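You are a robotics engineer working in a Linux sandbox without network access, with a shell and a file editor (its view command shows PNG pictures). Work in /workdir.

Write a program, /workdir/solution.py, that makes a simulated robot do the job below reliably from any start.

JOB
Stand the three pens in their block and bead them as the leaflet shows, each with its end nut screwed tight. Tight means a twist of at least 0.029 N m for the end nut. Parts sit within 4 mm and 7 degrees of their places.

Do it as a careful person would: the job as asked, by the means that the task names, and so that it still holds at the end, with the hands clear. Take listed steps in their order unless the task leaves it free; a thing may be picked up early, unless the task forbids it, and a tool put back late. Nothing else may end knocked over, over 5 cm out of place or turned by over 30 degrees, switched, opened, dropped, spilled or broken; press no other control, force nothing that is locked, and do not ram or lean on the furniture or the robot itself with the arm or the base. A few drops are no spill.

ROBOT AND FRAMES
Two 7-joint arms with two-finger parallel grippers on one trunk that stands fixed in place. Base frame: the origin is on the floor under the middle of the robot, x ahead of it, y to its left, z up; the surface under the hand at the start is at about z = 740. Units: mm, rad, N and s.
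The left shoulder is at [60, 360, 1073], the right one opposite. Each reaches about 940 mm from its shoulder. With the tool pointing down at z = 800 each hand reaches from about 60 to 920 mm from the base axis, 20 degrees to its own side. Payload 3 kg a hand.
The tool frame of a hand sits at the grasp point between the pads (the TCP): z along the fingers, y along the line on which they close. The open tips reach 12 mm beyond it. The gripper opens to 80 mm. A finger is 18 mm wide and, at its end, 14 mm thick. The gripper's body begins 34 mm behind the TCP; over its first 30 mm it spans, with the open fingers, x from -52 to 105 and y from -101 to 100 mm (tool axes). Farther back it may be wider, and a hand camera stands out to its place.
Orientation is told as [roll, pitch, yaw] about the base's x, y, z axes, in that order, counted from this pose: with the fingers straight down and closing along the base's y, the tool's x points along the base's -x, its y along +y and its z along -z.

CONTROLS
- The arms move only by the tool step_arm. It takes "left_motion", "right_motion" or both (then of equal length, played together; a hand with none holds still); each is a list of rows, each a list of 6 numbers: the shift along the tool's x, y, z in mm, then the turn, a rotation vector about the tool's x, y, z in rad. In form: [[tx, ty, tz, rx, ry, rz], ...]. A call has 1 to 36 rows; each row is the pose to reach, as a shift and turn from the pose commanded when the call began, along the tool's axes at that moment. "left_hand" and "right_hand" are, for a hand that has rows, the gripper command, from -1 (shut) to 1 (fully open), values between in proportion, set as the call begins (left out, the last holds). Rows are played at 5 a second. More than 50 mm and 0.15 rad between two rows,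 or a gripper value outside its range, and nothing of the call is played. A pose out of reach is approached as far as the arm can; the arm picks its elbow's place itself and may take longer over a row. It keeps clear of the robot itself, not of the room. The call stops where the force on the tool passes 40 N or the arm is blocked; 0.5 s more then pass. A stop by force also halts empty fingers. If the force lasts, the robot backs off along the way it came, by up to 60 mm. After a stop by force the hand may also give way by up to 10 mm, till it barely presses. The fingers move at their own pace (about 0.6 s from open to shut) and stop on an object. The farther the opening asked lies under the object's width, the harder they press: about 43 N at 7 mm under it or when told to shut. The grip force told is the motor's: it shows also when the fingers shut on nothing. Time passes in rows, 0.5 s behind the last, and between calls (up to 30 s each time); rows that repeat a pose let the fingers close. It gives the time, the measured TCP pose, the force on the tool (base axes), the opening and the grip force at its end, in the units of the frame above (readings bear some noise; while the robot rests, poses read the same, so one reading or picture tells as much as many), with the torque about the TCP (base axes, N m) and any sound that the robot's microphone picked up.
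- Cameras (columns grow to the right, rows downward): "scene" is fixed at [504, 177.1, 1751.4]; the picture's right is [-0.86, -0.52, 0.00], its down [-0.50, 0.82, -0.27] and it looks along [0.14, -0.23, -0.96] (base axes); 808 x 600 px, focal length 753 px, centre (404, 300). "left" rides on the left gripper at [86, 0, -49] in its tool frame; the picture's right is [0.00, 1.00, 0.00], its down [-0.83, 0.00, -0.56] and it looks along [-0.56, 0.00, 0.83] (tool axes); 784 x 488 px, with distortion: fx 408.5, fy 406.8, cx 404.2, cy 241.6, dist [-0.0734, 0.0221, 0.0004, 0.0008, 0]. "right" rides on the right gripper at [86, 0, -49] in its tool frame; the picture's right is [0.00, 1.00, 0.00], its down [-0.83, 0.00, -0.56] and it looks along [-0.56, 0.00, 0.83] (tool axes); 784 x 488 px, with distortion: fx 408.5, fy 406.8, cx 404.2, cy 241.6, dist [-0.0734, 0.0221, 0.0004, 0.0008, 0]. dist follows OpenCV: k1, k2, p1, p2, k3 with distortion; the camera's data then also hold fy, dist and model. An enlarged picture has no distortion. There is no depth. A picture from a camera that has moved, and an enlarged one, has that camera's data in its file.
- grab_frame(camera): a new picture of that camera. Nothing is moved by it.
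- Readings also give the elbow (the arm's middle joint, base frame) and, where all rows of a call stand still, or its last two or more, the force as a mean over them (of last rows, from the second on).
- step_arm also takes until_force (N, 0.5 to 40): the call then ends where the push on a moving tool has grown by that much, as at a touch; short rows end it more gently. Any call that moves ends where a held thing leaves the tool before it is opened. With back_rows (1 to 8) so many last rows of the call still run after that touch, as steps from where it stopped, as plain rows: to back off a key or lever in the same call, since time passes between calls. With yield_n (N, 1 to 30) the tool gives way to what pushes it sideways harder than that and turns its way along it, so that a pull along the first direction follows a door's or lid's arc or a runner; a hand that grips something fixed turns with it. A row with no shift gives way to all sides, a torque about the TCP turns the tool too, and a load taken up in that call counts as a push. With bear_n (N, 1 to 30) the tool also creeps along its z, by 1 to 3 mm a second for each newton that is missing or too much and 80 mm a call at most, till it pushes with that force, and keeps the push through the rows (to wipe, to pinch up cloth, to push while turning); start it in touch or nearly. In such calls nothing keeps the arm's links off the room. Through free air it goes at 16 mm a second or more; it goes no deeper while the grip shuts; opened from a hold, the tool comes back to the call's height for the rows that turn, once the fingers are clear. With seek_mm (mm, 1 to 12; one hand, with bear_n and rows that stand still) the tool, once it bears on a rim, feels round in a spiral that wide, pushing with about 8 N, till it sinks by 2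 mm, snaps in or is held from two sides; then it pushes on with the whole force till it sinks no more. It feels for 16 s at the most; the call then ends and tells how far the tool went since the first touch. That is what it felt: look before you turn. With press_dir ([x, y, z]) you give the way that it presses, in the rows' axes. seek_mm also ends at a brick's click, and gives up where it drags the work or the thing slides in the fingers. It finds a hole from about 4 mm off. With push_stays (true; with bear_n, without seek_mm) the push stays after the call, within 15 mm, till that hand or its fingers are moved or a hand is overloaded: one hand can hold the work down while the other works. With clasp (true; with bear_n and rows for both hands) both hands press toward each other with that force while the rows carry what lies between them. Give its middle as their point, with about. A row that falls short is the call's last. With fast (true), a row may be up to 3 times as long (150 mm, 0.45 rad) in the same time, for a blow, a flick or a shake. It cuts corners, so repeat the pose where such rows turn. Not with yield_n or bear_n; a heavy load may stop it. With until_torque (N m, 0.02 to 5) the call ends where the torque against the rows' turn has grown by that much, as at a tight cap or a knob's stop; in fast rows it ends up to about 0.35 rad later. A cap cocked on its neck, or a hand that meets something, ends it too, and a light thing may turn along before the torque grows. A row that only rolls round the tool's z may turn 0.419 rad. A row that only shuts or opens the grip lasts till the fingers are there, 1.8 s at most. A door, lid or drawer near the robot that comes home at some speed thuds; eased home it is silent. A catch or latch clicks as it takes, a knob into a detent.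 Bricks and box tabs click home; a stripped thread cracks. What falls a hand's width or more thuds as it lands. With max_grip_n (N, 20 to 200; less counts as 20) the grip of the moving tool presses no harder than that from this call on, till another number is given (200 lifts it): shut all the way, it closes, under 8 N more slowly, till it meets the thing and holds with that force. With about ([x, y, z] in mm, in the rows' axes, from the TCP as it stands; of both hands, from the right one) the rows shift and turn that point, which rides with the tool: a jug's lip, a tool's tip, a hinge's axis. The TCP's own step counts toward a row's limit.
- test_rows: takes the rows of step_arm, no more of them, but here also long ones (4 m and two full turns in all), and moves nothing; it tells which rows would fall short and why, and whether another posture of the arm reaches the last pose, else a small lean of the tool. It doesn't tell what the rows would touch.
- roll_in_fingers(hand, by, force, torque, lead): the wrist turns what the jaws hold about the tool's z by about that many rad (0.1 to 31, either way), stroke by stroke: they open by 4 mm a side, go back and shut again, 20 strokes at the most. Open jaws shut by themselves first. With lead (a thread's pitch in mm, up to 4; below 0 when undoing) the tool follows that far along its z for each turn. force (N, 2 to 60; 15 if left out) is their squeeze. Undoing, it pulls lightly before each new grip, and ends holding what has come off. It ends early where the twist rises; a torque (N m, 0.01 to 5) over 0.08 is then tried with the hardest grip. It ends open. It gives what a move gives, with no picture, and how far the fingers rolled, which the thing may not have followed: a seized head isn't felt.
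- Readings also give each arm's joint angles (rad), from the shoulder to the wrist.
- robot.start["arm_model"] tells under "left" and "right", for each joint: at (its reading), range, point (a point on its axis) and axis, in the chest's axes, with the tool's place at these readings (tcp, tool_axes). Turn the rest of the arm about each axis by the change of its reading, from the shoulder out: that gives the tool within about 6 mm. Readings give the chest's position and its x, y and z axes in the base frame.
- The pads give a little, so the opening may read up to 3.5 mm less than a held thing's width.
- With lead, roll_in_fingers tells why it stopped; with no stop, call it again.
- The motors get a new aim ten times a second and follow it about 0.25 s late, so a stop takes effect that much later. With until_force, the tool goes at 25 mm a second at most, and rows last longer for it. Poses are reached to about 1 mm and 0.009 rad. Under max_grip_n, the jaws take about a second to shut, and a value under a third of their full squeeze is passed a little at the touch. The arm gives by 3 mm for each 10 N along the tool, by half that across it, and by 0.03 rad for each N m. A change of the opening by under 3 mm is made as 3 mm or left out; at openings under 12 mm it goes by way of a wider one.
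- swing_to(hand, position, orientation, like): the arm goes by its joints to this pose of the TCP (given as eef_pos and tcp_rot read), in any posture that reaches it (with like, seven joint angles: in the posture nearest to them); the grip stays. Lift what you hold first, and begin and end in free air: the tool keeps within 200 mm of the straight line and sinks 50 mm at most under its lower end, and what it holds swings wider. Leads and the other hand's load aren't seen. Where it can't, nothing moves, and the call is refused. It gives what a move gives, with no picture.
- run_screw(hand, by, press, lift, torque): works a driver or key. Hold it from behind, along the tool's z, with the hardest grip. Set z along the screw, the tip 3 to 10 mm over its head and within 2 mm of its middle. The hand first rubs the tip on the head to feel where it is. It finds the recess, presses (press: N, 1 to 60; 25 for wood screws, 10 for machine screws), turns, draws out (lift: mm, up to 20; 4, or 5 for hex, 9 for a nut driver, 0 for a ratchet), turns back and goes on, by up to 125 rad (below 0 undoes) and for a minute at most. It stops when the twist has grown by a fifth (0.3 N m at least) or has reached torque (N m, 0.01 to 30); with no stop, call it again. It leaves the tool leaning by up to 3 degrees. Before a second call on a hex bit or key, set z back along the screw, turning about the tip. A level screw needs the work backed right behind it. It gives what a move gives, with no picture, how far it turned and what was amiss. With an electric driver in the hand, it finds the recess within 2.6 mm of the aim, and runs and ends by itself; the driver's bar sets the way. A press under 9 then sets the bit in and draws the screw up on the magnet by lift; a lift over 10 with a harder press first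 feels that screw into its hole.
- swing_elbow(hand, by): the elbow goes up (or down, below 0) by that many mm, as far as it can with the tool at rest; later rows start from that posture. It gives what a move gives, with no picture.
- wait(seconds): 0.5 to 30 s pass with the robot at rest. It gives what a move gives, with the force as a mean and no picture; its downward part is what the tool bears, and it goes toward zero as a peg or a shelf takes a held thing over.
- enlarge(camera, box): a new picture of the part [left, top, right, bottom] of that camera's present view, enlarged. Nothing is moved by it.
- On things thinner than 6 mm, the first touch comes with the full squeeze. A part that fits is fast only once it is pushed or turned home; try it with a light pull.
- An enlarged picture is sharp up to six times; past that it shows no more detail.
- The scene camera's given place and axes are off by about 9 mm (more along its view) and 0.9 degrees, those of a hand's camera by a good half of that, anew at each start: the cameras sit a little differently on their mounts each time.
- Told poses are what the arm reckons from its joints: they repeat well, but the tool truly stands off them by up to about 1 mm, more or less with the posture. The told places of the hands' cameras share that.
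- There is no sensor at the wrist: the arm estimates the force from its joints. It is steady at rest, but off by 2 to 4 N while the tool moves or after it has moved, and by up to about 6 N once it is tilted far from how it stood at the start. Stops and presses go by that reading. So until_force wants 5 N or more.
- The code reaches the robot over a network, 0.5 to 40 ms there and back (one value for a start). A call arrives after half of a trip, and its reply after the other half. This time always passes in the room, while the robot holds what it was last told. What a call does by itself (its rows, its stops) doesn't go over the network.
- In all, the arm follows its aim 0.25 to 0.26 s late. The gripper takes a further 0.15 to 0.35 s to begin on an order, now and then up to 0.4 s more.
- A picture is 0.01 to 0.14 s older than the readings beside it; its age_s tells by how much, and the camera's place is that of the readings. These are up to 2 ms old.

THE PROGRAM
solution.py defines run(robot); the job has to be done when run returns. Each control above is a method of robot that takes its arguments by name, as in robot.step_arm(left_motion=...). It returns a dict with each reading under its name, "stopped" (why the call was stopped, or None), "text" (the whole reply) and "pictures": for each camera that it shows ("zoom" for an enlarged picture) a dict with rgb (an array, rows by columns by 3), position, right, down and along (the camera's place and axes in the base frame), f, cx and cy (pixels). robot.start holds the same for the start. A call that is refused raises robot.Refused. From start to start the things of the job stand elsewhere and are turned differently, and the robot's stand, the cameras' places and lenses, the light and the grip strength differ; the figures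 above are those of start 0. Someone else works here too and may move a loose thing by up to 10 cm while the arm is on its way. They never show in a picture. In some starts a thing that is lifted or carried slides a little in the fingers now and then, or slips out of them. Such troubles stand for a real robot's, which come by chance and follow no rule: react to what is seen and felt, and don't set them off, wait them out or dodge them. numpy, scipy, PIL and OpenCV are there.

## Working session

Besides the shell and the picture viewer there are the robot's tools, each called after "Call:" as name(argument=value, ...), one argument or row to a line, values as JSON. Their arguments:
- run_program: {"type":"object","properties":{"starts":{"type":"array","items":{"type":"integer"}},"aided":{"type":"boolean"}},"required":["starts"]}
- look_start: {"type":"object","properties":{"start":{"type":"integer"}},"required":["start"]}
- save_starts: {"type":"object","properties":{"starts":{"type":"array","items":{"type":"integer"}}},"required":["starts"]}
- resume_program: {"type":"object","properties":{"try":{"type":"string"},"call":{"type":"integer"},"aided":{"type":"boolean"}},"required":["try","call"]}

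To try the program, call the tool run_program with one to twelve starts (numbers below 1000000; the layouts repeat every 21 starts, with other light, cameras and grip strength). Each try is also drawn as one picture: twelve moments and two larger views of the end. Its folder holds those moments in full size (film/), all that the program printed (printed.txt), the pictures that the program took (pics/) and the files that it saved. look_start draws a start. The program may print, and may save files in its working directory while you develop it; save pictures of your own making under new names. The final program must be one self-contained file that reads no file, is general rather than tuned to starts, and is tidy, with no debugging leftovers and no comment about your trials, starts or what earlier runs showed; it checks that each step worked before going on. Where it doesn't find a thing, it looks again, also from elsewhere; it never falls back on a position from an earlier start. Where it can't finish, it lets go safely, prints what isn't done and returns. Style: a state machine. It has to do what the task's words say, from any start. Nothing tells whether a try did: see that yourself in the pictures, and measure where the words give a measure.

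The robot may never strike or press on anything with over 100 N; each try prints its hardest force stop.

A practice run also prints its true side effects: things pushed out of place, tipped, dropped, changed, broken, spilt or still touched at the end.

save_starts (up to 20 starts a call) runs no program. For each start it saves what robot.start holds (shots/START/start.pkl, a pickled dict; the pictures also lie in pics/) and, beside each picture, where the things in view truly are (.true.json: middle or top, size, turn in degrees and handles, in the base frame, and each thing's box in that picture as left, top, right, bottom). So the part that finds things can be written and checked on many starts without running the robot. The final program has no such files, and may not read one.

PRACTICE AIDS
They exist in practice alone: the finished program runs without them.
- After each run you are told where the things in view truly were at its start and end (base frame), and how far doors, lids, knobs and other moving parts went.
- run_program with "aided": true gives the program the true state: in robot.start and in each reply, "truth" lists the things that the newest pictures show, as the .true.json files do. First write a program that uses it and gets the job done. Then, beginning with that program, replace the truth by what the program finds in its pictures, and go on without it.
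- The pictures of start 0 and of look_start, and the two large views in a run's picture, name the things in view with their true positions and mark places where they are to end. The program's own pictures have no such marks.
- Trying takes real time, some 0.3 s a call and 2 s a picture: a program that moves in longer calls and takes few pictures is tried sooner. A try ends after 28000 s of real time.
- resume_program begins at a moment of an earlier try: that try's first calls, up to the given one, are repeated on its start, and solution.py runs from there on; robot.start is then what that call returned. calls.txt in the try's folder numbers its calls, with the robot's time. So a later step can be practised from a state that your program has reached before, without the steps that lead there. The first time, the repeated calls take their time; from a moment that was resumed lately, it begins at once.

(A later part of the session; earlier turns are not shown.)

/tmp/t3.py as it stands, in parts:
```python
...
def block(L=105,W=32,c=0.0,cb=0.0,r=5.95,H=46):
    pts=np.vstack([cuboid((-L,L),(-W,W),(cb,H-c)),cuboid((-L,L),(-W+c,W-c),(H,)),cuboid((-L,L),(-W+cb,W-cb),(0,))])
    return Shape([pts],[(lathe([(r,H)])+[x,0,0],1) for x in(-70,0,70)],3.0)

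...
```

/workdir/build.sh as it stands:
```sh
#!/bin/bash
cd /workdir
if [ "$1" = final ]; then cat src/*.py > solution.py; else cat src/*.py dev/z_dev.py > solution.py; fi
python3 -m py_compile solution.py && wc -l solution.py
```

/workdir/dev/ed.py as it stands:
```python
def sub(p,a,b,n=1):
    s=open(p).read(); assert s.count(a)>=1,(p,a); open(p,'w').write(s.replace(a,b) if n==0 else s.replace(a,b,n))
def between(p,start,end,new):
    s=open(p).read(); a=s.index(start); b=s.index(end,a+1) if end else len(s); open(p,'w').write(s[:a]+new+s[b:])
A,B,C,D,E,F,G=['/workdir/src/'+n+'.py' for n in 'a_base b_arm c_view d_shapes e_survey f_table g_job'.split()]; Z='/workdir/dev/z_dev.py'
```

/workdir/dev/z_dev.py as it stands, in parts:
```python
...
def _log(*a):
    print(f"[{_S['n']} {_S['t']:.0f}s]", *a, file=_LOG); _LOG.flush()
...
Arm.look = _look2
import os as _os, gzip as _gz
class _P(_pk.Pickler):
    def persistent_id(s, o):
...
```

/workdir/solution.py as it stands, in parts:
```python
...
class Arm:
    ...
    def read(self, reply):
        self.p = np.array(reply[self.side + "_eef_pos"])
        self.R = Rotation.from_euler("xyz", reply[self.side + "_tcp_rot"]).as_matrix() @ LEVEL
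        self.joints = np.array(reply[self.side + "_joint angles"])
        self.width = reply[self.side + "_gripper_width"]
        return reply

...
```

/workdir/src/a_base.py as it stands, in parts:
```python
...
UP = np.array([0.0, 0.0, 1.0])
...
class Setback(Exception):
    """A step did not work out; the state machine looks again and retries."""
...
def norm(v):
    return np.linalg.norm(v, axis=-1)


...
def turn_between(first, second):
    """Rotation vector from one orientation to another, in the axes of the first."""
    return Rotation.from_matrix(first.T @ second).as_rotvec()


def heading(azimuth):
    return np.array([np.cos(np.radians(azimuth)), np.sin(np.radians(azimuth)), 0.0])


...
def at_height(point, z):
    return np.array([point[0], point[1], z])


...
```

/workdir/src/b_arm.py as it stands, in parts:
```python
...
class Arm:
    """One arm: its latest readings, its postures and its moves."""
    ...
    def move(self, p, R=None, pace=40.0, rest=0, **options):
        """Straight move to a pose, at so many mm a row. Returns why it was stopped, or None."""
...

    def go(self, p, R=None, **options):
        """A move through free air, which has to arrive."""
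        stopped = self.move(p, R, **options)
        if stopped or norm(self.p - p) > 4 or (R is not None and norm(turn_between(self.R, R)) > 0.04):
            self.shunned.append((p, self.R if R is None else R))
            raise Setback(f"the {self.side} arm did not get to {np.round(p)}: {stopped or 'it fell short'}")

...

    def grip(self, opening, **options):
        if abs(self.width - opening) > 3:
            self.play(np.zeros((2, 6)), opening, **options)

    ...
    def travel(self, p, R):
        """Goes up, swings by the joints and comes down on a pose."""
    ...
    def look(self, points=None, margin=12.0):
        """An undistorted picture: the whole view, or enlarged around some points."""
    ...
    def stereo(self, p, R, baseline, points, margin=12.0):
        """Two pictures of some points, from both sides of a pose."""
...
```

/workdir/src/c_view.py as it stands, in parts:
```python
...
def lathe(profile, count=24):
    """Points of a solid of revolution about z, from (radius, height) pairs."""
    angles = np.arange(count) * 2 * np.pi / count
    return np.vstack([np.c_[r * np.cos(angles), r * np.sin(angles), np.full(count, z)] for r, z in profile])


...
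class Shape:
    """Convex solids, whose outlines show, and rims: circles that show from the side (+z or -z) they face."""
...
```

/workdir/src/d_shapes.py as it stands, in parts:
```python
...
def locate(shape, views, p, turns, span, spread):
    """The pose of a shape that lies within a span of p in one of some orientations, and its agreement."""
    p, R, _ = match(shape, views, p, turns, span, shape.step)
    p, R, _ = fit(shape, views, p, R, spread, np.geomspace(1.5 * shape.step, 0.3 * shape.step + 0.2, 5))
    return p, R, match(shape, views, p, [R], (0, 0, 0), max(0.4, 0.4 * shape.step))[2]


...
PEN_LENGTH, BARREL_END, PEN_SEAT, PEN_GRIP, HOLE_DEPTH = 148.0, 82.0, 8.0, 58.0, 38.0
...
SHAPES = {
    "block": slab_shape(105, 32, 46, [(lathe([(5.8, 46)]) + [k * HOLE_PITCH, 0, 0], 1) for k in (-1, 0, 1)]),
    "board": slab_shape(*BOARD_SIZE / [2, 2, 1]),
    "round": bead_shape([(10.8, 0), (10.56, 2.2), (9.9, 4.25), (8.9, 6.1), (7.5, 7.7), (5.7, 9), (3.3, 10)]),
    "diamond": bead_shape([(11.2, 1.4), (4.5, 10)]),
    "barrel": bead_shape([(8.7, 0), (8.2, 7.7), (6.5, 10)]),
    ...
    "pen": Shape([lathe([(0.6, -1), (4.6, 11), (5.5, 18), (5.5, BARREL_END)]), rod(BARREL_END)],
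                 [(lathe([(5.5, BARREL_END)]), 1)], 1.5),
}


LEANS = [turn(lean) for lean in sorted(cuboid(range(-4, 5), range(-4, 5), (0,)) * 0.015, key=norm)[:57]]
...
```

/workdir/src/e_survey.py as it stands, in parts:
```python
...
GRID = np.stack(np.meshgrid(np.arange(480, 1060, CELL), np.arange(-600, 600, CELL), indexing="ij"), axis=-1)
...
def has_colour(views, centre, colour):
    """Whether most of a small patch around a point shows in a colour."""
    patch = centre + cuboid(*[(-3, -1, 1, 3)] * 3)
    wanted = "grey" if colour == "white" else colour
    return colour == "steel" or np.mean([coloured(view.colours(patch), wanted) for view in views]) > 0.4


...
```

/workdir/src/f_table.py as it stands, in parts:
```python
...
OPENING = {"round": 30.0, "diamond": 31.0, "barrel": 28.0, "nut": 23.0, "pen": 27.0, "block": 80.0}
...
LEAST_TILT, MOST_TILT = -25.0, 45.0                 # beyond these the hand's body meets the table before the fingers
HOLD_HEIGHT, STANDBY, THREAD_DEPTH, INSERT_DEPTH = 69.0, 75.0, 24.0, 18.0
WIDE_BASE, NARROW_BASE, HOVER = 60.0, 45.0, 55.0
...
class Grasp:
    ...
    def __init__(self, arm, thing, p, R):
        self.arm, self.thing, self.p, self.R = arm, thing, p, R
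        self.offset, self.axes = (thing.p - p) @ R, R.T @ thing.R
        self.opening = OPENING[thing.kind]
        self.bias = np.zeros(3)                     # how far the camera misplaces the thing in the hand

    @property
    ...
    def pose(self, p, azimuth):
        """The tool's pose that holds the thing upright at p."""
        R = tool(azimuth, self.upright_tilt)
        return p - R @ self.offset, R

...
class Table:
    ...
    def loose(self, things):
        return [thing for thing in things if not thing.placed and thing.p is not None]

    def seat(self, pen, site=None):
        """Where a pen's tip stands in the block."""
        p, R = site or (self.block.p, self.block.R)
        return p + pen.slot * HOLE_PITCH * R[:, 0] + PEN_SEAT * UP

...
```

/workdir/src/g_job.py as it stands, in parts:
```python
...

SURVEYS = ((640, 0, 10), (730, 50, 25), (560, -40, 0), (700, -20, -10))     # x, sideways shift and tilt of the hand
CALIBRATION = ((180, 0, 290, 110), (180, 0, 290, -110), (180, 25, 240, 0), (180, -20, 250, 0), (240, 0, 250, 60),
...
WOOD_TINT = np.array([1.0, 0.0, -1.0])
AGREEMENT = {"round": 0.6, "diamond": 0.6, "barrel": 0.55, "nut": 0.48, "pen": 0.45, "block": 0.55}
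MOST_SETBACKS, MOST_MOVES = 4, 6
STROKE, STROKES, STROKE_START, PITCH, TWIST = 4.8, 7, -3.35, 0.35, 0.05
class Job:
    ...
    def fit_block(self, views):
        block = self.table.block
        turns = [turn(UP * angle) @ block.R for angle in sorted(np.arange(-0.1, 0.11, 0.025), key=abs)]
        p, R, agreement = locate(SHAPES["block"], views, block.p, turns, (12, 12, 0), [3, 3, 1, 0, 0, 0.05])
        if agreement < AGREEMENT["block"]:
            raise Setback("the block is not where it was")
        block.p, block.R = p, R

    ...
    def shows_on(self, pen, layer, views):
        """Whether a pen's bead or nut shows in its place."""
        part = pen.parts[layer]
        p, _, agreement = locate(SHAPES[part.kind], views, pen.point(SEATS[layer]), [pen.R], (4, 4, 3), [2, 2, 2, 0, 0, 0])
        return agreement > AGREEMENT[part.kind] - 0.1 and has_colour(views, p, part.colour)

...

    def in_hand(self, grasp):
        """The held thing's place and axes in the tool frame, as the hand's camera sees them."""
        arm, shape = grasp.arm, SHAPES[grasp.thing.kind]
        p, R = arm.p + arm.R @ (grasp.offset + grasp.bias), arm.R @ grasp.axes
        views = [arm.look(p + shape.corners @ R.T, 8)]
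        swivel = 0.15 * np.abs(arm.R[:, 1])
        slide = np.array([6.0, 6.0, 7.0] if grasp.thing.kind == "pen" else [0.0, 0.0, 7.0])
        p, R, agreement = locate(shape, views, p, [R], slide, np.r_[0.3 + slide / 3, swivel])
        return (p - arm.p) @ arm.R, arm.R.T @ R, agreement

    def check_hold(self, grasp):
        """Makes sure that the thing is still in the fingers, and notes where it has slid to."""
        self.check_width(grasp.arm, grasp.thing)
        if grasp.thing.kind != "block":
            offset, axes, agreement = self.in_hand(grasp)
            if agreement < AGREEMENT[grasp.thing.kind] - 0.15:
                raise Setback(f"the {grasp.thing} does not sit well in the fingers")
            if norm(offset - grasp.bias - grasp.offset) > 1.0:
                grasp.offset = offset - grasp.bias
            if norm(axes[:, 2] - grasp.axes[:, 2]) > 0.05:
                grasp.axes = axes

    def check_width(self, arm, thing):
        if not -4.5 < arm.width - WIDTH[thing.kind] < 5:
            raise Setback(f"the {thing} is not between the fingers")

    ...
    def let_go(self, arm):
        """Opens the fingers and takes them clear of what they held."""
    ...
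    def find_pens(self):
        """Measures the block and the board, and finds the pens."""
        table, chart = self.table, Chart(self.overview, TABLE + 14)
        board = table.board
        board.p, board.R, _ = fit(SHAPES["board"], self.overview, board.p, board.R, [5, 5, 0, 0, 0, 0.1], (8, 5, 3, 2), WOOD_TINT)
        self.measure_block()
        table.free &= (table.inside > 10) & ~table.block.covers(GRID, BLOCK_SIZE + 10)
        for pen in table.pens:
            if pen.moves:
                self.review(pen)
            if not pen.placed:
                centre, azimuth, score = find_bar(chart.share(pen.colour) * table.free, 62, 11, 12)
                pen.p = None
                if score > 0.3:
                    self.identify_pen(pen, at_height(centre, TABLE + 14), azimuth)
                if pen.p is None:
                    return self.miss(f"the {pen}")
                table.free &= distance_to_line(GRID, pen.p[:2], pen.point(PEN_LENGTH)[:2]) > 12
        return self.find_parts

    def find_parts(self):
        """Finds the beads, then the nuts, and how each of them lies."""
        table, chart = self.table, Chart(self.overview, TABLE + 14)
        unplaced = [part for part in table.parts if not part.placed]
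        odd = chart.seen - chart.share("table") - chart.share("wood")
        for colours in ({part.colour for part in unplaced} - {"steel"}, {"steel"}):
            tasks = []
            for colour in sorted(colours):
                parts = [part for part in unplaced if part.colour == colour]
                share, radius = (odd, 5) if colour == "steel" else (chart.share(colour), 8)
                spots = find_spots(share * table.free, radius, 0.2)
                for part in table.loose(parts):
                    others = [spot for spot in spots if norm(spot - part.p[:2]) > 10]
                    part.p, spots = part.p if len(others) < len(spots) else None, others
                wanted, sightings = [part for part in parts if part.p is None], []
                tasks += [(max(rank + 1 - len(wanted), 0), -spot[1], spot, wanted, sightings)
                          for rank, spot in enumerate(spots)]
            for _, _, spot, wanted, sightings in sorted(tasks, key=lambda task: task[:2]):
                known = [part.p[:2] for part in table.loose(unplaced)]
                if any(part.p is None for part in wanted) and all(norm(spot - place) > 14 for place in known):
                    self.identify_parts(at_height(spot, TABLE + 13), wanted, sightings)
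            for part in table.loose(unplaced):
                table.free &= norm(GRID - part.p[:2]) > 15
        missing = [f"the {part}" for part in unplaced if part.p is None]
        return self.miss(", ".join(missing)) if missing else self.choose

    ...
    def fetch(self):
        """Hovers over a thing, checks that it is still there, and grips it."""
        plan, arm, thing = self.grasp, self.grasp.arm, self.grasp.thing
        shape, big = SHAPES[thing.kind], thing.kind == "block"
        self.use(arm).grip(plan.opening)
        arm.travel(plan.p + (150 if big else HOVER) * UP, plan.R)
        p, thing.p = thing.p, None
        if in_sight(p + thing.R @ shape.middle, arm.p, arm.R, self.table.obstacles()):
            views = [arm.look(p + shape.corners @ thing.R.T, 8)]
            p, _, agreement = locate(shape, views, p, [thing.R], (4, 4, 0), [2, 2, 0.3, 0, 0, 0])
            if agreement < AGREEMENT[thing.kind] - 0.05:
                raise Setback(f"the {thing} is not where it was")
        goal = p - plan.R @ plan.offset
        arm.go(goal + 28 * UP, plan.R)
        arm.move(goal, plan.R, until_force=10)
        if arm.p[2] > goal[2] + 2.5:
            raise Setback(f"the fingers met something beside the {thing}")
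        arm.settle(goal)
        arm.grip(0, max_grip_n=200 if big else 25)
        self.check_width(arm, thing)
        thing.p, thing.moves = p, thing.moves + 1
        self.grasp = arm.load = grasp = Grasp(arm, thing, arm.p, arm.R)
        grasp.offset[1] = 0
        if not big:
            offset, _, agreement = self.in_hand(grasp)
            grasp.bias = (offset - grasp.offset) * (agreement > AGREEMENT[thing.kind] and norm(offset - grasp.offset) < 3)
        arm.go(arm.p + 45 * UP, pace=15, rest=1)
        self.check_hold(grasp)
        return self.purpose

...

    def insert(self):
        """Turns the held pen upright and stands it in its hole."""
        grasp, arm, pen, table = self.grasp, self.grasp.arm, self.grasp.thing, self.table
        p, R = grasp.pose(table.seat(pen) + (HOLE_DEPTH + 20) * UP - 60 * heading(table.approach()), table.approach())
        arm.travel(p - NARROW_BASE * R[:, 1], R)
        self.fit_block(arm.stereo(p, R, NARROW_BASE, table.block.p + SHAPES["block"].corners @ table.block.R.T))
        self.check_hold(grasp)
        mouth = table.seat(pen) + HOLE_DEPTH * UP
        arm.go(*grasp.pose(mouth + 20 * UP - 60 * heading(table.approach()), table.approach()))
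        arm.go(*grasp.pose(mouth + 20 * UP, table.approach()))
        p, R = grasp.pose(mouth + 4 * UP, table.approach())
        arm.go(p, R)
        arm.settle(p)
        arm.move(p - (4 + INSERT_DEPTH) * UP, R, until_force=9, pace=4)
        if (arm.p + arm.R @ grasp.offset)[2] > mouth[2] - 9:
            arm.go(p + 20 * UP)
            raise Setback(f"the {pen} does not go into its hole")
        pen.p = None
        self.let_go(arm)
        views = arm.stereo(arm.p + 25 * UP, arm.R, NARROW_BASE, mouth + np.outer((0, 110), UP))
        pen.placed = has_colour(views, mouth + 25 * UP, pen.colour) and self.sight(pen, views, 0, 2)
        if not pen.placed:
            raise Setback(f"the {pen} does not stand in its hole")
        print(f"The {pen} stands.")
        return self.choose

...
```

```bash
cd /workdir && cat > /tmp/e2.py <<'EOF'
import sys; sys.path.insert(0,'dev')
from ed import *
D='src/d_shapes.py'; B='src/b_arm.py'
sub(D, """                 [(lathe([(5.5, BARREL_END)]), 1)], 1.5),
}

""", """                 [(lathe([(5.5, BARREL_END)]), 1)], 1.5),
    "collar": Shape([lathe([(5.5, BARREL_END - 4), (5.5, BARREL_END)], 48), lathe([(1, BARREL_END), (1, 104)], 12)],
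                    [(lathe([(5.5, BARREL_END)], 48), 1)], 0.5),
}""")
between(B, "    def go(self", "    def grip(", '''    def is_at(self, p, R):
        return norm(self.p - p) < 4 and norm(turn_between(self.R, R)) < 0.04

    def go(self, p, R=None, **options):
        """A move through free air, which has to arrive."""
        R = self.R if R is None else R
        stopped = self.move(p, R, **options)
        if not stopped and not self.is_at(p, R):
            stopped = self.move(p, R, rest=2)
        if stopped or not self.is_at(p, R):
            self.shunned += [] if stopped and self.load else [(p, R)]
            raise Setback(f"the {self.side} arm did not get to {np.round(p)}: {stopped or 'it fell short'}")

    def settle(self, p):
        """Takes out what is left of the position error."""
        for tolerance in (0.3, 0.5, 0.9):
            if norm(self.p - p) > tolerance:
                self.go(p, rest=1)

''')
between(G, "    def in_hand(self", "    def check_width(", '''    def in_hand(self, grasp):
        """How far the held thing seems to have slid in the tool frame, its axes there, and the agreement."""
        arm, shape = grasp.arm, grasp.shape
        p, R = arm.p + arm.R @ (grasp.offset + grasp.bias), arm.R @ grasp.axes
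        views = [arm.look(p + shape.corners @ R.T, 8)]
        spread = [2, 2, 2.6] if grasp.thing.kind == "pen" else [0.3, 0.3, 2.6]
        q, Q, agreement = locate(shape, views, p, [R], (0, 0, 7), np.r_[spread, 0.15 * np.abs(arm.R[:, 1])])
        return (q - p + (Q - R) @ shape.middle) @ arm.R, arm.R.T @ Q, agreement

    def check_hold(self, grasp):
        """Makes sure that the thing is still in the fingers, and notes where it has slid to."""
        self.check_width(grasp.arm, grasp.thing)
        if grasp.thing.kind != "block":
            slid, axes, agreement = self.in_hand(grasp)
            if agreement < AGREEMENT[grasp.thing.kind] - 0.15:
                raise Setback(f"the {grasp.thing} does not sit well in the fingers")
            if norm(slid) > 1.0:
                grasp.offset = grasp.offset + slid
            if norm(axes[:, 2] - grasp.axes[:, 2]) > 0.04:
                grasp.offset, grasp.axes = grasp.offset + (grasp.axes - axes) @ grasp.shape.middle, axes

''')
sub(F, """        self.opening = OPENING[thing.kind]
""", """        self.opening = OPENING[thing.kind]
        self.shape = SHAPES["collar" if thing.kind == "pen" else thing.kind]    # what the hand's camera sees of it
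""")
sub(G, """        arm.go(goal + 28 * UP, plan.R)
        arm.move(goal, plan.R, until_force=10)
        if arm.p[2] > goal[2] + 2.5:
""", """        arm.go(goal + 28 * UP, plan.R, rest=1)
        if arm.move(goal, plan.R, until_force=10) and arm.p[2] > goal[2] + 2.5:
""")
sub(G, """            offset, _, agreement = self.in_hand(grasp)
            grasp.bias = (offset - grasp.offset) * (agreement > AGREEMENT[thing.kind] and norm(offset - grasp.offset) < 3)
""", """            slid, _, agreement = self.in_hand(grasp)
            if agreement > AGREEMENT[thing.kind] and thing.kind == "pen":
                grasp.offset += slid
            elif agreement > AGREEMENT[thing.kind] and norm(slid) < 3:
                grasp.bias = slid
""")
between(G, "    def insert(self):", "        pen.p = None\n        self.let_go(arm)", '''    def insert(self):
        """Turns the held pen upright and stands it in its hole; where the tip meets the block, it tries beside."""
        grasp, arm, pen, table = self.grasp, self.grasp.arm, self.grasp.thing, self.table
        approach, back = table.approach(), -60 * heading(table.approach())
        p, R = grasp.pose(table.seat(pen) + (HOLE_DEPTH + 20) * UP + back, approach)
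        arm.travel(p - NARROW_BASE * R[:, 1], R)
        self.fit_block(arm.stereo(p, R, NARROW_BASE, table.block.p + SHAPES["block"].corners @ table.block.R.T))
        mouth = table.seat(pen) + HOLE_DEPTH * UP
        arm.go(*grasp.pose(mouth + 20 * UP + back, approach))
        for shift in (0, 0, 4, -4, 8, -8):
            self.check_hold(grasp)
            arm.go(*grasp.pose(mouth + 20 * UP, approach))
            p, R = grasp.pose(mouth + 4 * UP + shift * heading(approach), approach)
            arm.go(p, R)
            arm.settle(p)
            arm.move(p - (4 + INSERT_DEPTH) * UP, R, until_force=11, pace=4)
            if (arm.p + arm.R @ grasp.offset)[2] < mouth[2] - INSERT_DEPTH + 5:
                break
            arm.go(at_height(arm.p, p[2] + 16), pace=8, rest=1)
        else:
            raise Setback(f"the {pen} does not go into its hole")
''')
sub(F, "THREAD_DEPTH, INSERT_DEPTH = 69.0, 75.0, 24.0, 18.0", "THREAD_DEPTH, INSERT_DEPTH = 69.0, 75.0, 24.0, 30.0")
sub(G, "arm.stereo(arm.p + 25 * UP, arm.R, NARROW_BASE, mouth", "arm.stereo(arm.p + 37 * UP, arm.R, NARROW_BASE, mouth")
sub(G, "        return agreement > AGREEMENT[part.kind] - 0.1 and has_colour(views, p, part.colour)", "        return agreement > AGREEMENT[\"stacked\"] and has_colour(views, p, part.colour)")
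sub(G, '"pen": 0.45, "block": 0.55}', '"pen": 0.45, "block": 0.55, "stacked": 0.37}')
sub(G, """            for part in table.loose(unplaced):
                table.free &= norm(GRID - part.p[:2]) > 15
""", """            for part in table.loose(unplaced):
                if part.colour in colours:
                    table.free &= norm(GRID - part.p[:2]) > 15
""")
sub(G, "(700, -20, -10))", "(680, -20, 18))")
sub(G, "MOST_SETBACKS, MOST_MOVES = 4, 6", "MOST_SETBACKS, MOST_MOVES = 5, 6")
sub(Z, "import os as _os, gzip as _gz\n", """_move = Arm.move
def _move2(self, p, R=None, *a, **k):
    p0 = self.p; s = _move(self, p, R, *a, **k)
    if not s and norm(self.p - p) > 3: _log('  off', self.side, p, 'by', self.p - p, 'way', p - p0, k, 'q4 %.2f' % self.joints[3], [l for l in _S['text'].split('\\n') if l.startswith(self.side + '_ft_force')])
    return s
Arm.move = _move2
import os as _os, gzip as _gz
""")
EOF
python3 /tmp/e2.py && ./build.sh && grep -n "class Grasp" -A12 src/f_table.py | head -14; sed -n '/^LEANS/,+1p;/"collar"/,+4p' src/d_shapes.py
```

```text
1711 solution.py
155:class Grasp:
156-    """A way to hold a thing: the tool's pose when it is taken, and the thing's pose in the tool frame."""
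157-
158-    def __init__(self, arm, thing, p, R):
159-        self.arm, self.thing, self.p, self.R = arm, thing, p, R
160-        self.offset, self.axes = (thing.p - p) @ R, R.T @ thing.R
161-        self.opening = OPENING[thing.kind]
162-        self.shape = SHAPES["collar" if thing.kind == "pen" else thing.kind]    # what the hand's camera sees of it
163-        self.bias = np.zeros(3)                     # how far the camera misplaces the thing in the hand
164-
165-    @property
166-    def upright_tilt(self):
167-        """The tool's tilt at which the thing stands upright."""
    "collar": Shape([lathe([(5.5, BARREL_END - 4), (5.5, BARREL_END)], 48), lathe([(1, BARREL_END), (1, 104)], 12)],
                    [(lathe([(5.5, BARREL_END)], 48), 1)], 0.5),
}
LEANS = [turn(lean) for lean in sorted(cuboid(range(-4, 5), range(-4, 5), (0,)) * 0.015, key=norm)[:57]]
LEANS = [turn(lean) for lean in sorted(cuboid(range(-4, 5), range(-4, 5), (0,)) * 0.015, key=norm)[:57]]
```

```bash
cd /workdir && cat > /tmp/e3.py <<'EOF'
import sys; sys.path.insert(0,'dev')
from ed import *
sub(F, """        self.shape = SHAPES["collar" if thing.kind == "pen" else thing.kind]    # what the hand's camera sees of it
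""", "")
sub(F, """    @property
    def upright_tilt(self):""", """    @property
    def shape(self):
        \"\"\"What the hand's camera sees of the held thing.\"\"\"
        return SHAPES["collar" if self.thing.kind == "pen" else self.thing.kind]

    @property
    def upright_tilt(self):""")
EOF
python3 /tmp/e3.py && ./build.sh && python3 -c "import ast;ast.parse(open('solution.py').read())"
```

```text
1715 solution.py
```

Call:
run_program(
  starts=[2,11,16,3,14,10,13,20],
  aided=true,
)

```text
start 2: the program ran to its end; ended at 1229 s after 958 calls; force stops 0; side effects: none; picture: runs/027_start2/film.png
truly, at the start (base frame, mm): pen block middle [740.0, 60.0, 763.0], turned -90.0 degrees; pink pen middle [716.0, 352.0, 759.0], turned -85.0 degrees; white round bead middle [616.0, -182.0, 750.0], turned -64.0 degrees; red diamond bead middle [640.0, -121.0, 750.0], turned -36.0 degrees; yellow round bead middle [842.0, -4.0, 750.0], turned -24.0 degrees; teal pen middle [720.0, 301.0, 759.0], turned -85.0 degrees; blue barrel bead middle [787.0, -376.0, 750.0], turned -138.0 degrees; white diamond bead middle [827.0, -75.0, 750.0], turned 94.0 degrees; green round bead middle [660.0, -35.0, 750.0], turned 77.0 degrees; black pen middle [712.0, 401.0, 759.0], turned -85.0 degrees; orange round bead middle [832.0, -399.0, 750.0], turned 154.0 degrees; purple barrel bead middle [601.0, -21.0, 750.0], turned -171.0 degrees; pink diamond bead middle [706.0, -240.0, 758.0], turned -88.0 degrees; end nut middle [756.0, -238.0, 756.0], turned -88.0 degrees; end nut middle [754.0, -190.0, 756.0], turned -88.0 degrees; end nut middle [800.0, -270.0, 754.0], turned -89.0 degrees
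truly, at the end (base frame, mm): pen block middle [683.0, 38.0, 763.0], turned -82.0 degrees; pink pen middle [673.0, 107.0, 822.0], turned -91.0 degrees; white round bead middle [616.0, -182.0, 750.0], turned -64.0 degrees; red diamond bead middle [640.0, -121.0, 750.0], turned -36.0 degrees; yellow round bead middle [586.0, 39.0, 750.0], turned -24.0 degrees; teal pen middle [683.0, 38.0, 822.0], turned -94.0 degrees; blue barrel bead middle [787.0, -376.0, 750.0], turned -138.0 degrees; white diamond bead middle [827.0, -75.0, 750.0], turned 94.0 degrees; green round bead middle [603.0, -80.0, 750.0], turned 77.0 degrees; black pen middle [715.0, 401.0, 759.0], turned -86.0 degrees; orange round bead middle [832.0, -399.0, 750.0], turned 154.0 degrees; purple barrel bead middle [601.0, -21.0, 750.0], turned -171.0 degrees; pink diamond bead middle [706.0, -240.0, 758.0], turned -88.0 degrees; end nut middle [756.0, -238.0, 756.0], turned -88.0 degrees; end nut middle [754.0, -190.0, 756.0], turned -88.0 degrees; end nut middle [662.0, -378.0, 748.0], turned -159.0 degrees
Setback in fetch: the steel nut is not where it was
The pink pen stands.
Setback in insert: the teal pen does not go into its hole
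Setback in insert: the teal pen does not go into its hole
Setback in insert: the teal pen does not go into its hole
The teal pen stands.
Setback in insert: the black pen does not go into its hole
Setback in insert: the black pen does not go into its hole
Not done: the pink pen lacks its white round bead, red diamond bead, yellow round bead, steel nut; the teal pen lacks its blue barrel bead, white diamond bead, green round bead, steel nut; the black pen does not stand

start 11: the program ran to its end; ended at 1534 s after 1075 calls; force stops 0; side effects: none; picture: runs/027_start11/film.png
truly, at the start (base frame, mm): pen block middle [640.0, 16.0, 763.0], turned -112.0 degrees; pink pen middle [831.0, 250.0, 759.0], turned -120.0 degrees; white round bead middle [664.0, -304.0, 750.0], turned -23.0 degrees; red diamond bead middle [746.0, -20.0, 750.0], turned -65.0 degrees; yellow round bead middle [756.0, 83.0, 750.0], turned -108.0 degrees; teal pen middle [805.0, 206.0, 759.0], turned -120.0 degrees; blue barrel bead middle [638.0, -419.0, 750.0], turned 54.0 degrees; white diamond bead middle [859.0, -95.0, 750.0], turned 121.0 degrees; green round bead middle [805.0, -37.0, 750.0], turned -97.0 degrees; black pen middle [856.0, 293.0, 759.0], turned -120.0 degrees; orange round bead middle [616.0, -335.0, 750.0], turned -42.0 degrees; purple barrel bead middle [739.0, -151.0, 758.0], turned 38.0 degrees; pink diamond bead middle [747.0, -270.0, 758.0], turned -96.0 degrees; end nut middle [797.0, -275.0, 756.0], turned -96.0 degrees; end nut middle [802.0, -227.0, 756.0], turned -96.0 degrees; end nut middle [842.0, -328.0, 756.0], turned -96.0 degrees
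truly, at the end (base frame, mm): pen block middle [647.0, 25.0, 763.0], turned -82.0 degrees; pink pen middle [638.0, 93.0, 822.0], turned -92.0 degrees; white round bead middle [638.0, 93.0, 840.0], turned 11.0 degrees; red diamond bead middle [639.0, 93.0, 860.0], turned -179.0 degrees; yellow round bead middle [639.0, 93.0, 880.0], turned -74.0 degrees; teal pen middle [645.0, 24.0, 822.0], turned -72.0 degrees; blue barrel bead middle [645.0, 23.0, 840.0], turned 83.0 degrees; white diamond bead middle [645.0, 23.0, 860.0], turned 50.0 degrees; green round bead middle [644.0, 23.0, 880.0], turned -36.0 degrees; black pen middle [657.0, -45.0, 822.0], turned -91.0 degrees; orange round bead middle [657.0, -45.0, 840.0], turned -15.0 degrees; purple barrel bead middle [658.0, -45.0, 860.0], turned -23.0 degrees; pink diamond bead middle [658.0, -45.0, 880.0], turned -82.0 degrees; end nut middle [643.0, 22.0, 898.0], turned -61.0 degrees; end nut middle [638.0, 92.0, 898.0], turned -86.0 degrees; end nut middle [658.0, -45.0, 898.0], turned -61.0 degrees
The pink pen stands.
The teal pen stands.
Setback in insert: the black pen does not go into its hole
The black pen stands.
The white round bead is on the pink pen.
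The blue barrel bead is on the teal pen.
The orange round bead is on the black pen.
The red diamond bead is on the pink pen.
The white diamond bead is on the teal pen.
The purple barrel bead is on the black pen.
Setback in fetch: the yellow round bead is not where it was
The yellow round bead is on the pink pen.
Setback in fetch: the right arm did not get to [804. -36. 755.]: stopped in row 3 (right hand): the arm was blocked (forearm on something outside); the commanded pose is now the measured one
The green round bead is on the teal pen.
The pink diamond bead is on the black pen.
The steel nut is on the pink pen.
The steel nut is on the teal pen.
The steel nut is on the black pen.
The nut on the black pen is tight.
The nut on the teal pen is tight.
The nut on the pink pen is tight.
The three pens are beaded and their nuts are tight.

start 16: the program ran to its end; ended at 1315 s after 1057 calls; force stops 2, the hardest at 43 N; side effects: none; picture: runs/027_start16/film.png
truly, at the start (base frame, mm): pen block middle [655.0, 93.0, 763.0], turned 83.0 degrees; pink pen middle [839.0, 296.0, 759.0], turned -117.0 degrees; white round bead middle [698.0, -264.0, 758.0], turned 58.0 degrees; red diamond bead middle [731.0, 12.0, 750.0], turned -133.0 degrees; yellow round bead middle [795.0, 29.0, 750.0], turned 72.0 degrees; teal pen middle [816.0, 251.0, 759.0], turned -117.0 degrees; blue barrel bead middle [812.0, -328.0, 750.0], turned 35.0 degrees; white diamond bead middle [691.0, -72.0, 750.0], turned 26.0 degrees; green round bead middle [642.0, -104.0, 750.0], turned -50.0 degrees; black pen middle [861.0, 341.0, 759.0], turned -117.0 degrees; orange round bead middle [871.0, -278.0, 750.0], turned -44.0 degrees; purple barrel bead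 middle [743.0, 71.0, 750.0], turned -170.0 degrees; pink diamond bead middle [602.0, -223.0, 750.0], turned -168.0 degrees; end nut middle [730.0, -219.0, 756.0], turned -90.0 degrees; end nut middle [730.0, -171.0, 756.0], turned -90.0 degrees; end nut middle [780.0, -267.0, 756.0], turned -90.0 degrees
truly, at the end (base frame, mm): pen block middle [612.0, 49.0, 763.0], turned 98.0 degrees; pink pen middle [621.0, -23.0, 822.0], turned -93.0 degrees; white round bead middle [621.0, -24.0, 840.0], turned 72.0 degrees; red diamond bead middle [620.0, -24.0, 860.0], turned -4.0 degrees; yellow round bead middle [620.0, -26.0, 880.0], turned 52.0 degrees; teal pen middle [611.0, 48.0, 822.0], turned -92.0 degrees; blue barrel bead middle [610.0, 47.0, 840.0], turned 93.0 degrees; white diamond bead middle [610.0, 47.0, 860.0], turned -56.0 degrees; green round bead middle [609.0, 46.0, 880.0], turned -163.0 degrees; black pen middle [719.0, -296.0, 754.0], turned -103.0 degrees; orange round bead middle [696.0, -288.0, 758.0], turned -112.0 degrees; purple barrel bead middle [668.0, -279.0, 762.0], turned 82.0 degrees; pink diamond bead middle [648.0, -272.0, 765.0], turned 60.0 degrees; end nut middle [609.0, 45.0, 900.0], turned -67.0 degrees; end nut middle [620.0, -26.0, 900.0], turned -104.0 degrees; end nut middle [766.0, -269.0, 755.0], turned -87.0 degrees
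The pink pen stands.
The teal pen stands.
The black pen stands.
The white round bead is on the pink pen.
The blue barrel bead is on the teal pen.
The orange round bead is on the black pen.
The red diamond bead is on the pink pen.
The white diamond bead is on the teal pen.
The purple barrel bead is on the black pen.
The yellow round bead is on the pink pen.
The green round bead is on the teal pen.
The pink diamond bead is on the black pen.
The steel nut is on the pink pen.
The steel nut is on the teal pen.
Setback in thread: the rod of the black pen is not where it was
Setback in recover: the right arm did not get to [ 779. -268.  776.]: stopped in row 3 (right hand): the force on the tool passed its limit at 40 N (the readings are from after the stop); the commanded pose is now the measured one
Setback in recover: the right arm did not get to [ 779. -268.  776.]: stopped in row 3 (right hand): the force on the tool passed its limit at 43 N (the readings are from after the stop); the commanded pose is now the measured one
Not found: the black pen
Not found: the black pen
Not found: the black pen
Not found: the black pen
Not found: the black pen
Not found: the black pen
Not found: the black pen
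Not found: the black pen
Not done: the pink pen has a loose nut; the teal pen has a loose nut; the black pen does not stand

start 3: the program ran to its end; ended at 1388 s after 1056 calls; force stops 0; side effects: none; picture: runs/027_start3/film.png
truly, at the start (base frame, mm): pen block middle [747.0, 192.0, 763.0], turned 1.0 degrees; pink pen middle [848.0, 367.0, 759.0], turned -105.0 degrees; white round bead middle [600.0, -300.0, 750.0], turned 164.0 degrees; red diamond bead middle [849.0, 96.0, 750.0], turned 42.0 degrees; yellow round bead middle [789.0, 118.0, 750.0], turned -93.0 degrees; teal pen middle [835.0, 317.0, 759.0], turned -105.0 degrees; blue barrel bead middle [747.0, -288.0, 750.0], turned -35.0 degrees; white diamond bead middle [719.0, 82.0, 750.0], turned 144.0 degrees; green round bead middle [663.0, 34.0, 750.0], turned 23.0 degrees; black pen middle [861.0, 415.0, 759.0], turned -105.0 degrees; orange round bead middle [811.0, -273.0, 750.0], turned -52.0 degrees; purple barrel bead middle [835.0, 263.0, 750.0], turned 16.0 degrees; pink diamond bead middle [689.0, -148.0, 758.0], turned -85.0 degrees; end nut middle [739.0, -144.0, 756.0], turned -85.0 degrees; end nut middle [735.0, -96.0, 756.0], turned -85.0 degrees; end nut middle [762.0, -249.0, 746.0], turned -82.0 degrees
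truly, at the end (base frame, mm): pen block middle [600.0, -105.0, 763.0], turned 90.0 degrees; pink pen middle [724.0, -174.0, 757.0], turned -11.0 degrees; white round bead middle [725.0, -156.0, 759.0], turned 173.0 degrees; red diamond bead middle [727.0, -134.0, 759.0], turned -3.0 degrees; yellow round bead middle [729.0, -114.0, 760.0], turned -164.0 degrees; teal pen middle [600.0, -104.0, 822.0], turned -97.0 degrees; white diamond bead middle [599.0, -105.0, 860.0], turned 133.0 degrees; green round bead middle [599.0, -104.0, 880.0], turned 90.0 degrees; black pen middle [600.0, -34.0, 822.0], turned -102.0 degrees; orange round bead middle [600.0, -35.0, 840.0], turned -39.0 degrees; purple barrel bead middle [599.0, -35.0, 860.0], turned 57.0 degrees; pink diamond bead middle [600.0, -34.0, 880.0], turned 126.0 degrees; end nut middle [739.0, -145.0, 756.0], turned -85.0 degrees; end nut middle [730.0, -96.0, 762.0], turned -176.0 degrees; end nut middle [785.0, -319.0, 748.0], turned -12.0 degrees; handle ring middle [740.0, -680.0, 790.0], turned -70.0 degrees
Setback in fetch: the steel nut is not between the fingers
Setback in insert: the pink pen does not go into its hole
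The pink pen stands.
The teal pen stands.
The black pen stands.
The white round bead is on the pink pen.
The blue barrel bead is on the teal pen.
The orange round bead is on the black pen.
The red diamond bead is on the pink pen.
The white diamond bead is on the teal pen.
The purple barrel bead is on the black pen.
The yellow round bead is on the pink pen.
The green round bead is on the teal pen.
The pink diamond bead is on the black pen.
Setback in thread: the rod of the pink pen is not where it was
Not found: the pink pen
Not found: the pink pen
Not found: the pink pen
Not found: the pink pen
Not found: the pink pen
Not found: the pink pen
Not found: the pink pen
Not found: the pink pen
Not done: the pink pen does not stand; the teal pen lacks its steel nut; the black pen lacks its steel nut

start 14: the program ran to its end; ended at 867 s after 650 calls; force stops 0; side effects: none; picture: runs/027_start14/film.png
truly, at the start (base frame, mm): pen block middle [741.0, 1.0, 763.0], turned 3.0 degrees; pink pen middle [811.0, 259.0, 759.0], turned -66.0 degrees; white round bead middle [715.0, -366.0, 750.0], turned -31.0 degrees; red diamond bead middle [687.0, -68.0, 750.0], turned 140.0 degrees; yellow round bead middle [637.0, -101.0, 750.0], turned 151.0 degrees; teal pen middle [832.0, 212.0, 759.0], turned -66.0 degrees; blue barrel bead middle [793.0, -286.0, 749.0], turned -174.0 degrees; white diamond bead middle [689.0, -132.0, 750.0], turned 170.0 degrees; green round bead middle [808.0, 80.0, 750.0], turned -87.0 degrees; black pen middle [791.0, 304.0, 759.0], turned -66.0 degrees; orange round bead middle [795.0, -336.0, 750.0], turned -57.0 degrees; purple barrel bead middle [737.0, -149.0, 758.0], turned -108.0 degrees; pink diamond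 bead middle [762.0, -198.0, 758.0], turned -82.0 degrees; end nut middle [811.0, -191.0, 756.0], turned -82.0 degrees; end nut middle [805.0, -143.0, 756.0], turned -82.0 degrees; end nut middle [867.0, -232.0, 756.0], turned -82.0 degrees
truly, at the end (base frame, mm): 
Setback in fetch: the blue barrel bead is not where it was
Setback in insert: the pink pen does not go into its hole
Setback in insert: the pink pen does not go into its hole
Setback in fetch: the pink pen is not between the fingers
Setback in fetch: the pink pen is not between the fingers
Setback in fetch: the pink pen is not between the fingers
Not done: the pink pen does not stand; the teal pen does not stand; the black pen does not stand

start 10: the program ran to its end; ended at 2002 s after 1471 calls; force stops 0; side effects: none; picture: runs/027_start10/film.png
truly, at the start (base frame, mm): pen block middle [703.0, 148.0, 763.0], turned -1.0 degrees; pink pen middle [721.0, 377.0, 759.0], turned -81.0 degrees; white round bead middle [608.0, -182.0, 750.0], turned -77.0 degrees; red diamond bead middle [598.0, 60.0, 750.0], turned 143.0 degrees; yellow round bead middle [694.0, 75.0, 750.0], turned -117.0 degrees; teal pen middle [730.0, 327.0, 759.0], turned -81.0 degrees; blue barrel bead middle [817.0, -204.0, 758.0], turned -86.0 degrees; white diamond bead middle [716.0, -21.0, 758.0], turned 35.0 degrees; green round bead middle [742.0, 250.0, 750.0], turned 14.0 degrees; black pen middle [713.0, 426.0, 759.0], turned -81.0 degrees; orange round bead middle [736.0, -308.0, 750.0], turned 74.0 degrees; purple barrel bead middle [815.0, 45.0, 750.0], turned -117.0 degrees; pink diamond bead middle [621.0, -103.0, 750.0], turned -77.0 degrees; end nut middle [742.0,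 -136.0, 756.0], turned -89.0 degrees; end nut middle [740.0, -88.0, 756.0], turned -89.0 degrees; end nut middle [843.0, -178.0, 747.0], turned 85.0 degrees
truly, at the end (base frame, mm): pen block middle [611.0, 49.0, 763.0], turned -82.0 degrees; pink pen middle [603.0, 118.0, 822.0], turned -96.0 degrees; white round bead middle [604.0, 118.0, 840.0], turned 30.0 degrees; red diamond bead middle [604.0, 118.0, 860.0], turned 32.0 degrees; yellow round bead middle [604.0, 118.0, 880.0], turned 26.0 degrees; teal pen middle [611.0, 48.0, 822.0], turned -68.0 degrees; blue barrel bead middle [611.0, 48.0, 840.0], turned -46.0 degrees; white diamond bead middle [612.0, 48.0, 860.0], turned -105.0 degrees; green round bead middle [612.0, 48.0, 880.0], turned 34.0 degrees; black pen middle [621.0, -21.0, 822.0], turned -69.0 degrees; orange round bead middle [622.0, -22.0, 840.0], turned 106.0 degrees; purple barrel bead middle [622.0, -23.0, 860.0], turned -118.0 degrees; pink diamond bead middle [623.0, -23.0, 880.0], turned -118.0 degrees; end nut middle [612.0, 48.0, 898.0], turned -80.0 degrees; end nut middle [605.0, 118.0, 898.0], turned -93.0 degrees; end nut middle [623.0, -23.0, 898.0], turned 75.0 degrees
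Setback in fetch: the white round bead does not sit well in the fingers
Setback in fetch: the white round bead does not sit well in the fingers
The pink pen stands.
Setback in insert: the teal pen does not go into its hole
Setback in insert: the teal pen does not go into its hole
Setback in insert: the teal pen does not go into its hole
The teal pen stands.
The black pen stands.
The white round bead is on the pink pen.
The blue barrel bead is on the teal pen.
The orange round bead is on the black pen.
The red diamond bead is on the pink pen.
The white diamond bead is on the teal pen.
The purple barrel bead is on the black pen.
The yellow round bead is on the pink pen.
The green round bead is on the teal pen.
The pink diamond bead is on the black pen.
The steel nut is on the pink pen.
The steel nut is on the teal pen.
The steel nut is on the black pen.
The nut on the black pen is tight.
The nut on the teal pen is tight.
The nut on the pink pen is tight.
The three pens are beaded and their nuts are tight.

start 13: the program ran to its end; ended at 1264 s after 931 calls; force stops 0; side effects: none; picture: runs/027_start13/film.png
truly, at the start (base frame, mm): pen block middle [752.0, -101.0, 763.0], turned 7.0 degrees; pink pen middle [713.0, 132.0, 759.0], turned -108.0 degrees; white round bead middle [778.0, -462.0, 750.0], turned 108.0 degrees; red diamond bead middle [827.0, 0.0, 750.0], turned 162.0 degrees; yellow round bead middle [594.0, -167.0, 750.0], turned 98.0 degrees; teal pen middle [697.0, 84.0, 759.0], turned -108.0 degrees; blue barrel bead middle [575.0, -348.0, 750.0], turned -149.0 degrees; white diamond bead middle [663.0, -15.0, 750.0], turned 26.0 degrees; green round bead middle [873.0, -147.0, 750.0], turned -41.0 degrees;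 black pen middle [728.0, 180.0, 759.0], turned -108.0 degrees; orange round bead middle [647.0, -400.0, 750.0], turned -51.0 degrees; purple barrel bead middle [577.0, -110.0, 750.0], turned -130.0 degrees; pink diamond bead middle [729.0, -314.0, 758.0], turned -72.0 degrees; end nut middle [792.0, -306.0, 756.0], turned -95.0 degrees; end nut middle [797.0, -258.0, 756.0], turned -95.0 degrees; end nut middle [838.0, -358.0, 756.0], turned -95.0 degrees
truly, at the end (base frame, mm): pen block middle [671.0, -101.0, 763.0], turned -82.0 degrees; pink pen middle [661.0, -31.0, 822.0], turned -92.0 degrees; white round bead middle [778.0, -462.0, 750.0], turned 108.0 degrees; red diamond bead middle [827.0, 0.0, 750.0], turned 162.0 degrees; yellow round bead middle [594.0, -167.0, 750.0], turned 98.0 degrees; teal pen middle [699.0, 82.0, 759.0], turned -110.0 degrees; blue barrel bead middle [575.0, -348.0, 750.0], turned -149.0 degrees; white diamond bead middle [605.0, 40.0, 750.0], turned 27.0 degrees; green round bead middle [792.0, -243.0, 758.0], turned 80.0 degrees; black pen middle [728.0, 177.0, 759.0], turned -109.0 degrees; orange round bead middle [647.0, -400.0, 750.0], turned -51.0 degrees; purple barrel bead middle [577.0, -110.0, 750.0], turned -130.0 degrees; pink diamond bead middle [729.0, -314.0, 758.0], turned -72.0 degrees; end nut middle [792.0, -306.0, 756.0], turned -95.0 degrees; end nut middle [797.0, -259.0, 756.0], turned -95.0 degrees; end nut middle [838.0, -358.0, 756.0], turned -95.0 degrees
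Setback in set_down: the right arm did not get to [ 717. -232.  846.]: stopped in row 1 (right hand): the held thing left the tool; the commanded pose is now the measured one
Not found: the green round bead
The pink pen stands.
Setback in insert: the teal pen does not go into its hole
Setback in insert: the teal pen does not go into its hole
Setback in insert: the teal pen does not go into its hole
Setback in insert: the teal pen does not go into its hole
Setback in insert: the teal pen does not go into its hole
Not done: the pink pen lacks its white round bead, red diamond bead, yellow round bead, steel nut; the teal pen does not stand; the black pen does not stand

start 20: the program ran to its end; ended at 1216 s after 933 calls; force stops 0; side effects: none; picture: runs/027_start20/film.png
truly, at the start (base frame, mm): pen block middle [675.0, 125.0, 763.0], turned 142.0 degrees; pink pen middle [831.0, 312.0, 759.0], turned -89.0 degrees; white round bead middle [586.0, -286.0, 750.0], turned -22.0 degrees; red diamond bead middle [646.0, -49.0, 750.0], turned 126.0 degrees; yellow round bead middle [803.0, -134.0, 758.0], turned 69.0 degrees; teal pen middle [833.0, 261.0, 759.0], turned -89.0 degrees; blue barrel bead middle [869.0, -236.0, 750.0], turned 163.0 degrees; white diamond bead middle [711.0, -98.0, 758.0], turned -142.0 degrees; green round bead middle [814.0, -36.0, 750.0], turned -118.0 degrees; black pen middle [830.0, 362.0, 759.0], turned -89.0 degrees; orange round bead middle [687.0, -361.0, 750.0], turned -3.0 degrees; purple barrel bead middle [808.0, 77.0, 750.0], turned -59.0 degrees; pink diamond bead middle [641.0, -232.0, 750.0], turned -115.0 degrees; end nut middle [730.0, -219.0, 756.0], turned -90.0 degrees; end nut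 middle [730.0, -171.0, 756.0], turned -90.0 degrees; end nut middle [780.0, -267.0, 756.0], turned -90.0 degrees
truly, at the end (base frame, mm): pen block middle [632.0, 39.0, 763.0], turned 98.0 degrees; pink pen middle [641.0, -31.0, 822.0], turned -94.0 degrees; white round bead middle [586.0, -286.0, 750.0], turned -22.0 degrees; red diamond bead middle [606.0, -119.0, 750.0], turned 126.0 degrees; yellow round bead middle [803.0, -134.0, 758.0], turned 69.0 degrees; teal pen middle [632.0, 39.0, 822.0], turned -71.0 degrees; blue barrel bead middle [869.0, -236.0, 750.0], turned 163.0 degrees; white diamond bead middle [711.0, -98.0, 758.0], turned -142.0 degrees; green round bead middle [814.0, -36.0, 750.0], turned -118.0 degrees; black pen middle [833.0, 362.0, 759.0], turned -89.0 degrees; orange round bead middle [687.0, -361.0, 750.0], turned -3.0 degrees; purple barrel bead middle [808.0, 77.0, 750.0], turned -59.0 degrees; pink diamond bead middle [641.0, -232.0, 750.0], turned -115.0 degrees; end nut middle [730.0, -219.0, 756.0], turned -90.0 degrees; end nut middle [730.0, -171.0, 756.0], turned -90.0 degrees; end nut middle [780.0, -267.0, 756.0], turned -90.0 degrees
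Setback in insert: the pink pen does not go into its hole
The pink pen stands.
Setback in insert: the teal pen does not go into its hole
Setback in insert: the teal pen does not go into its hole
Setback in fetch: the teal pen is not between the fingers
The teal pen stands.
Setback in insert: the black pen does not go into its hole
Setback in insert: the black pen does not go into its hole
Not done: the pink pen lacks its white round bead, red diamond bead, yellow round bead, steel nut; the teal pen lacks its blue barrel bead, white diamond bead, green round bead, steel nut; the black pen does not stand
```

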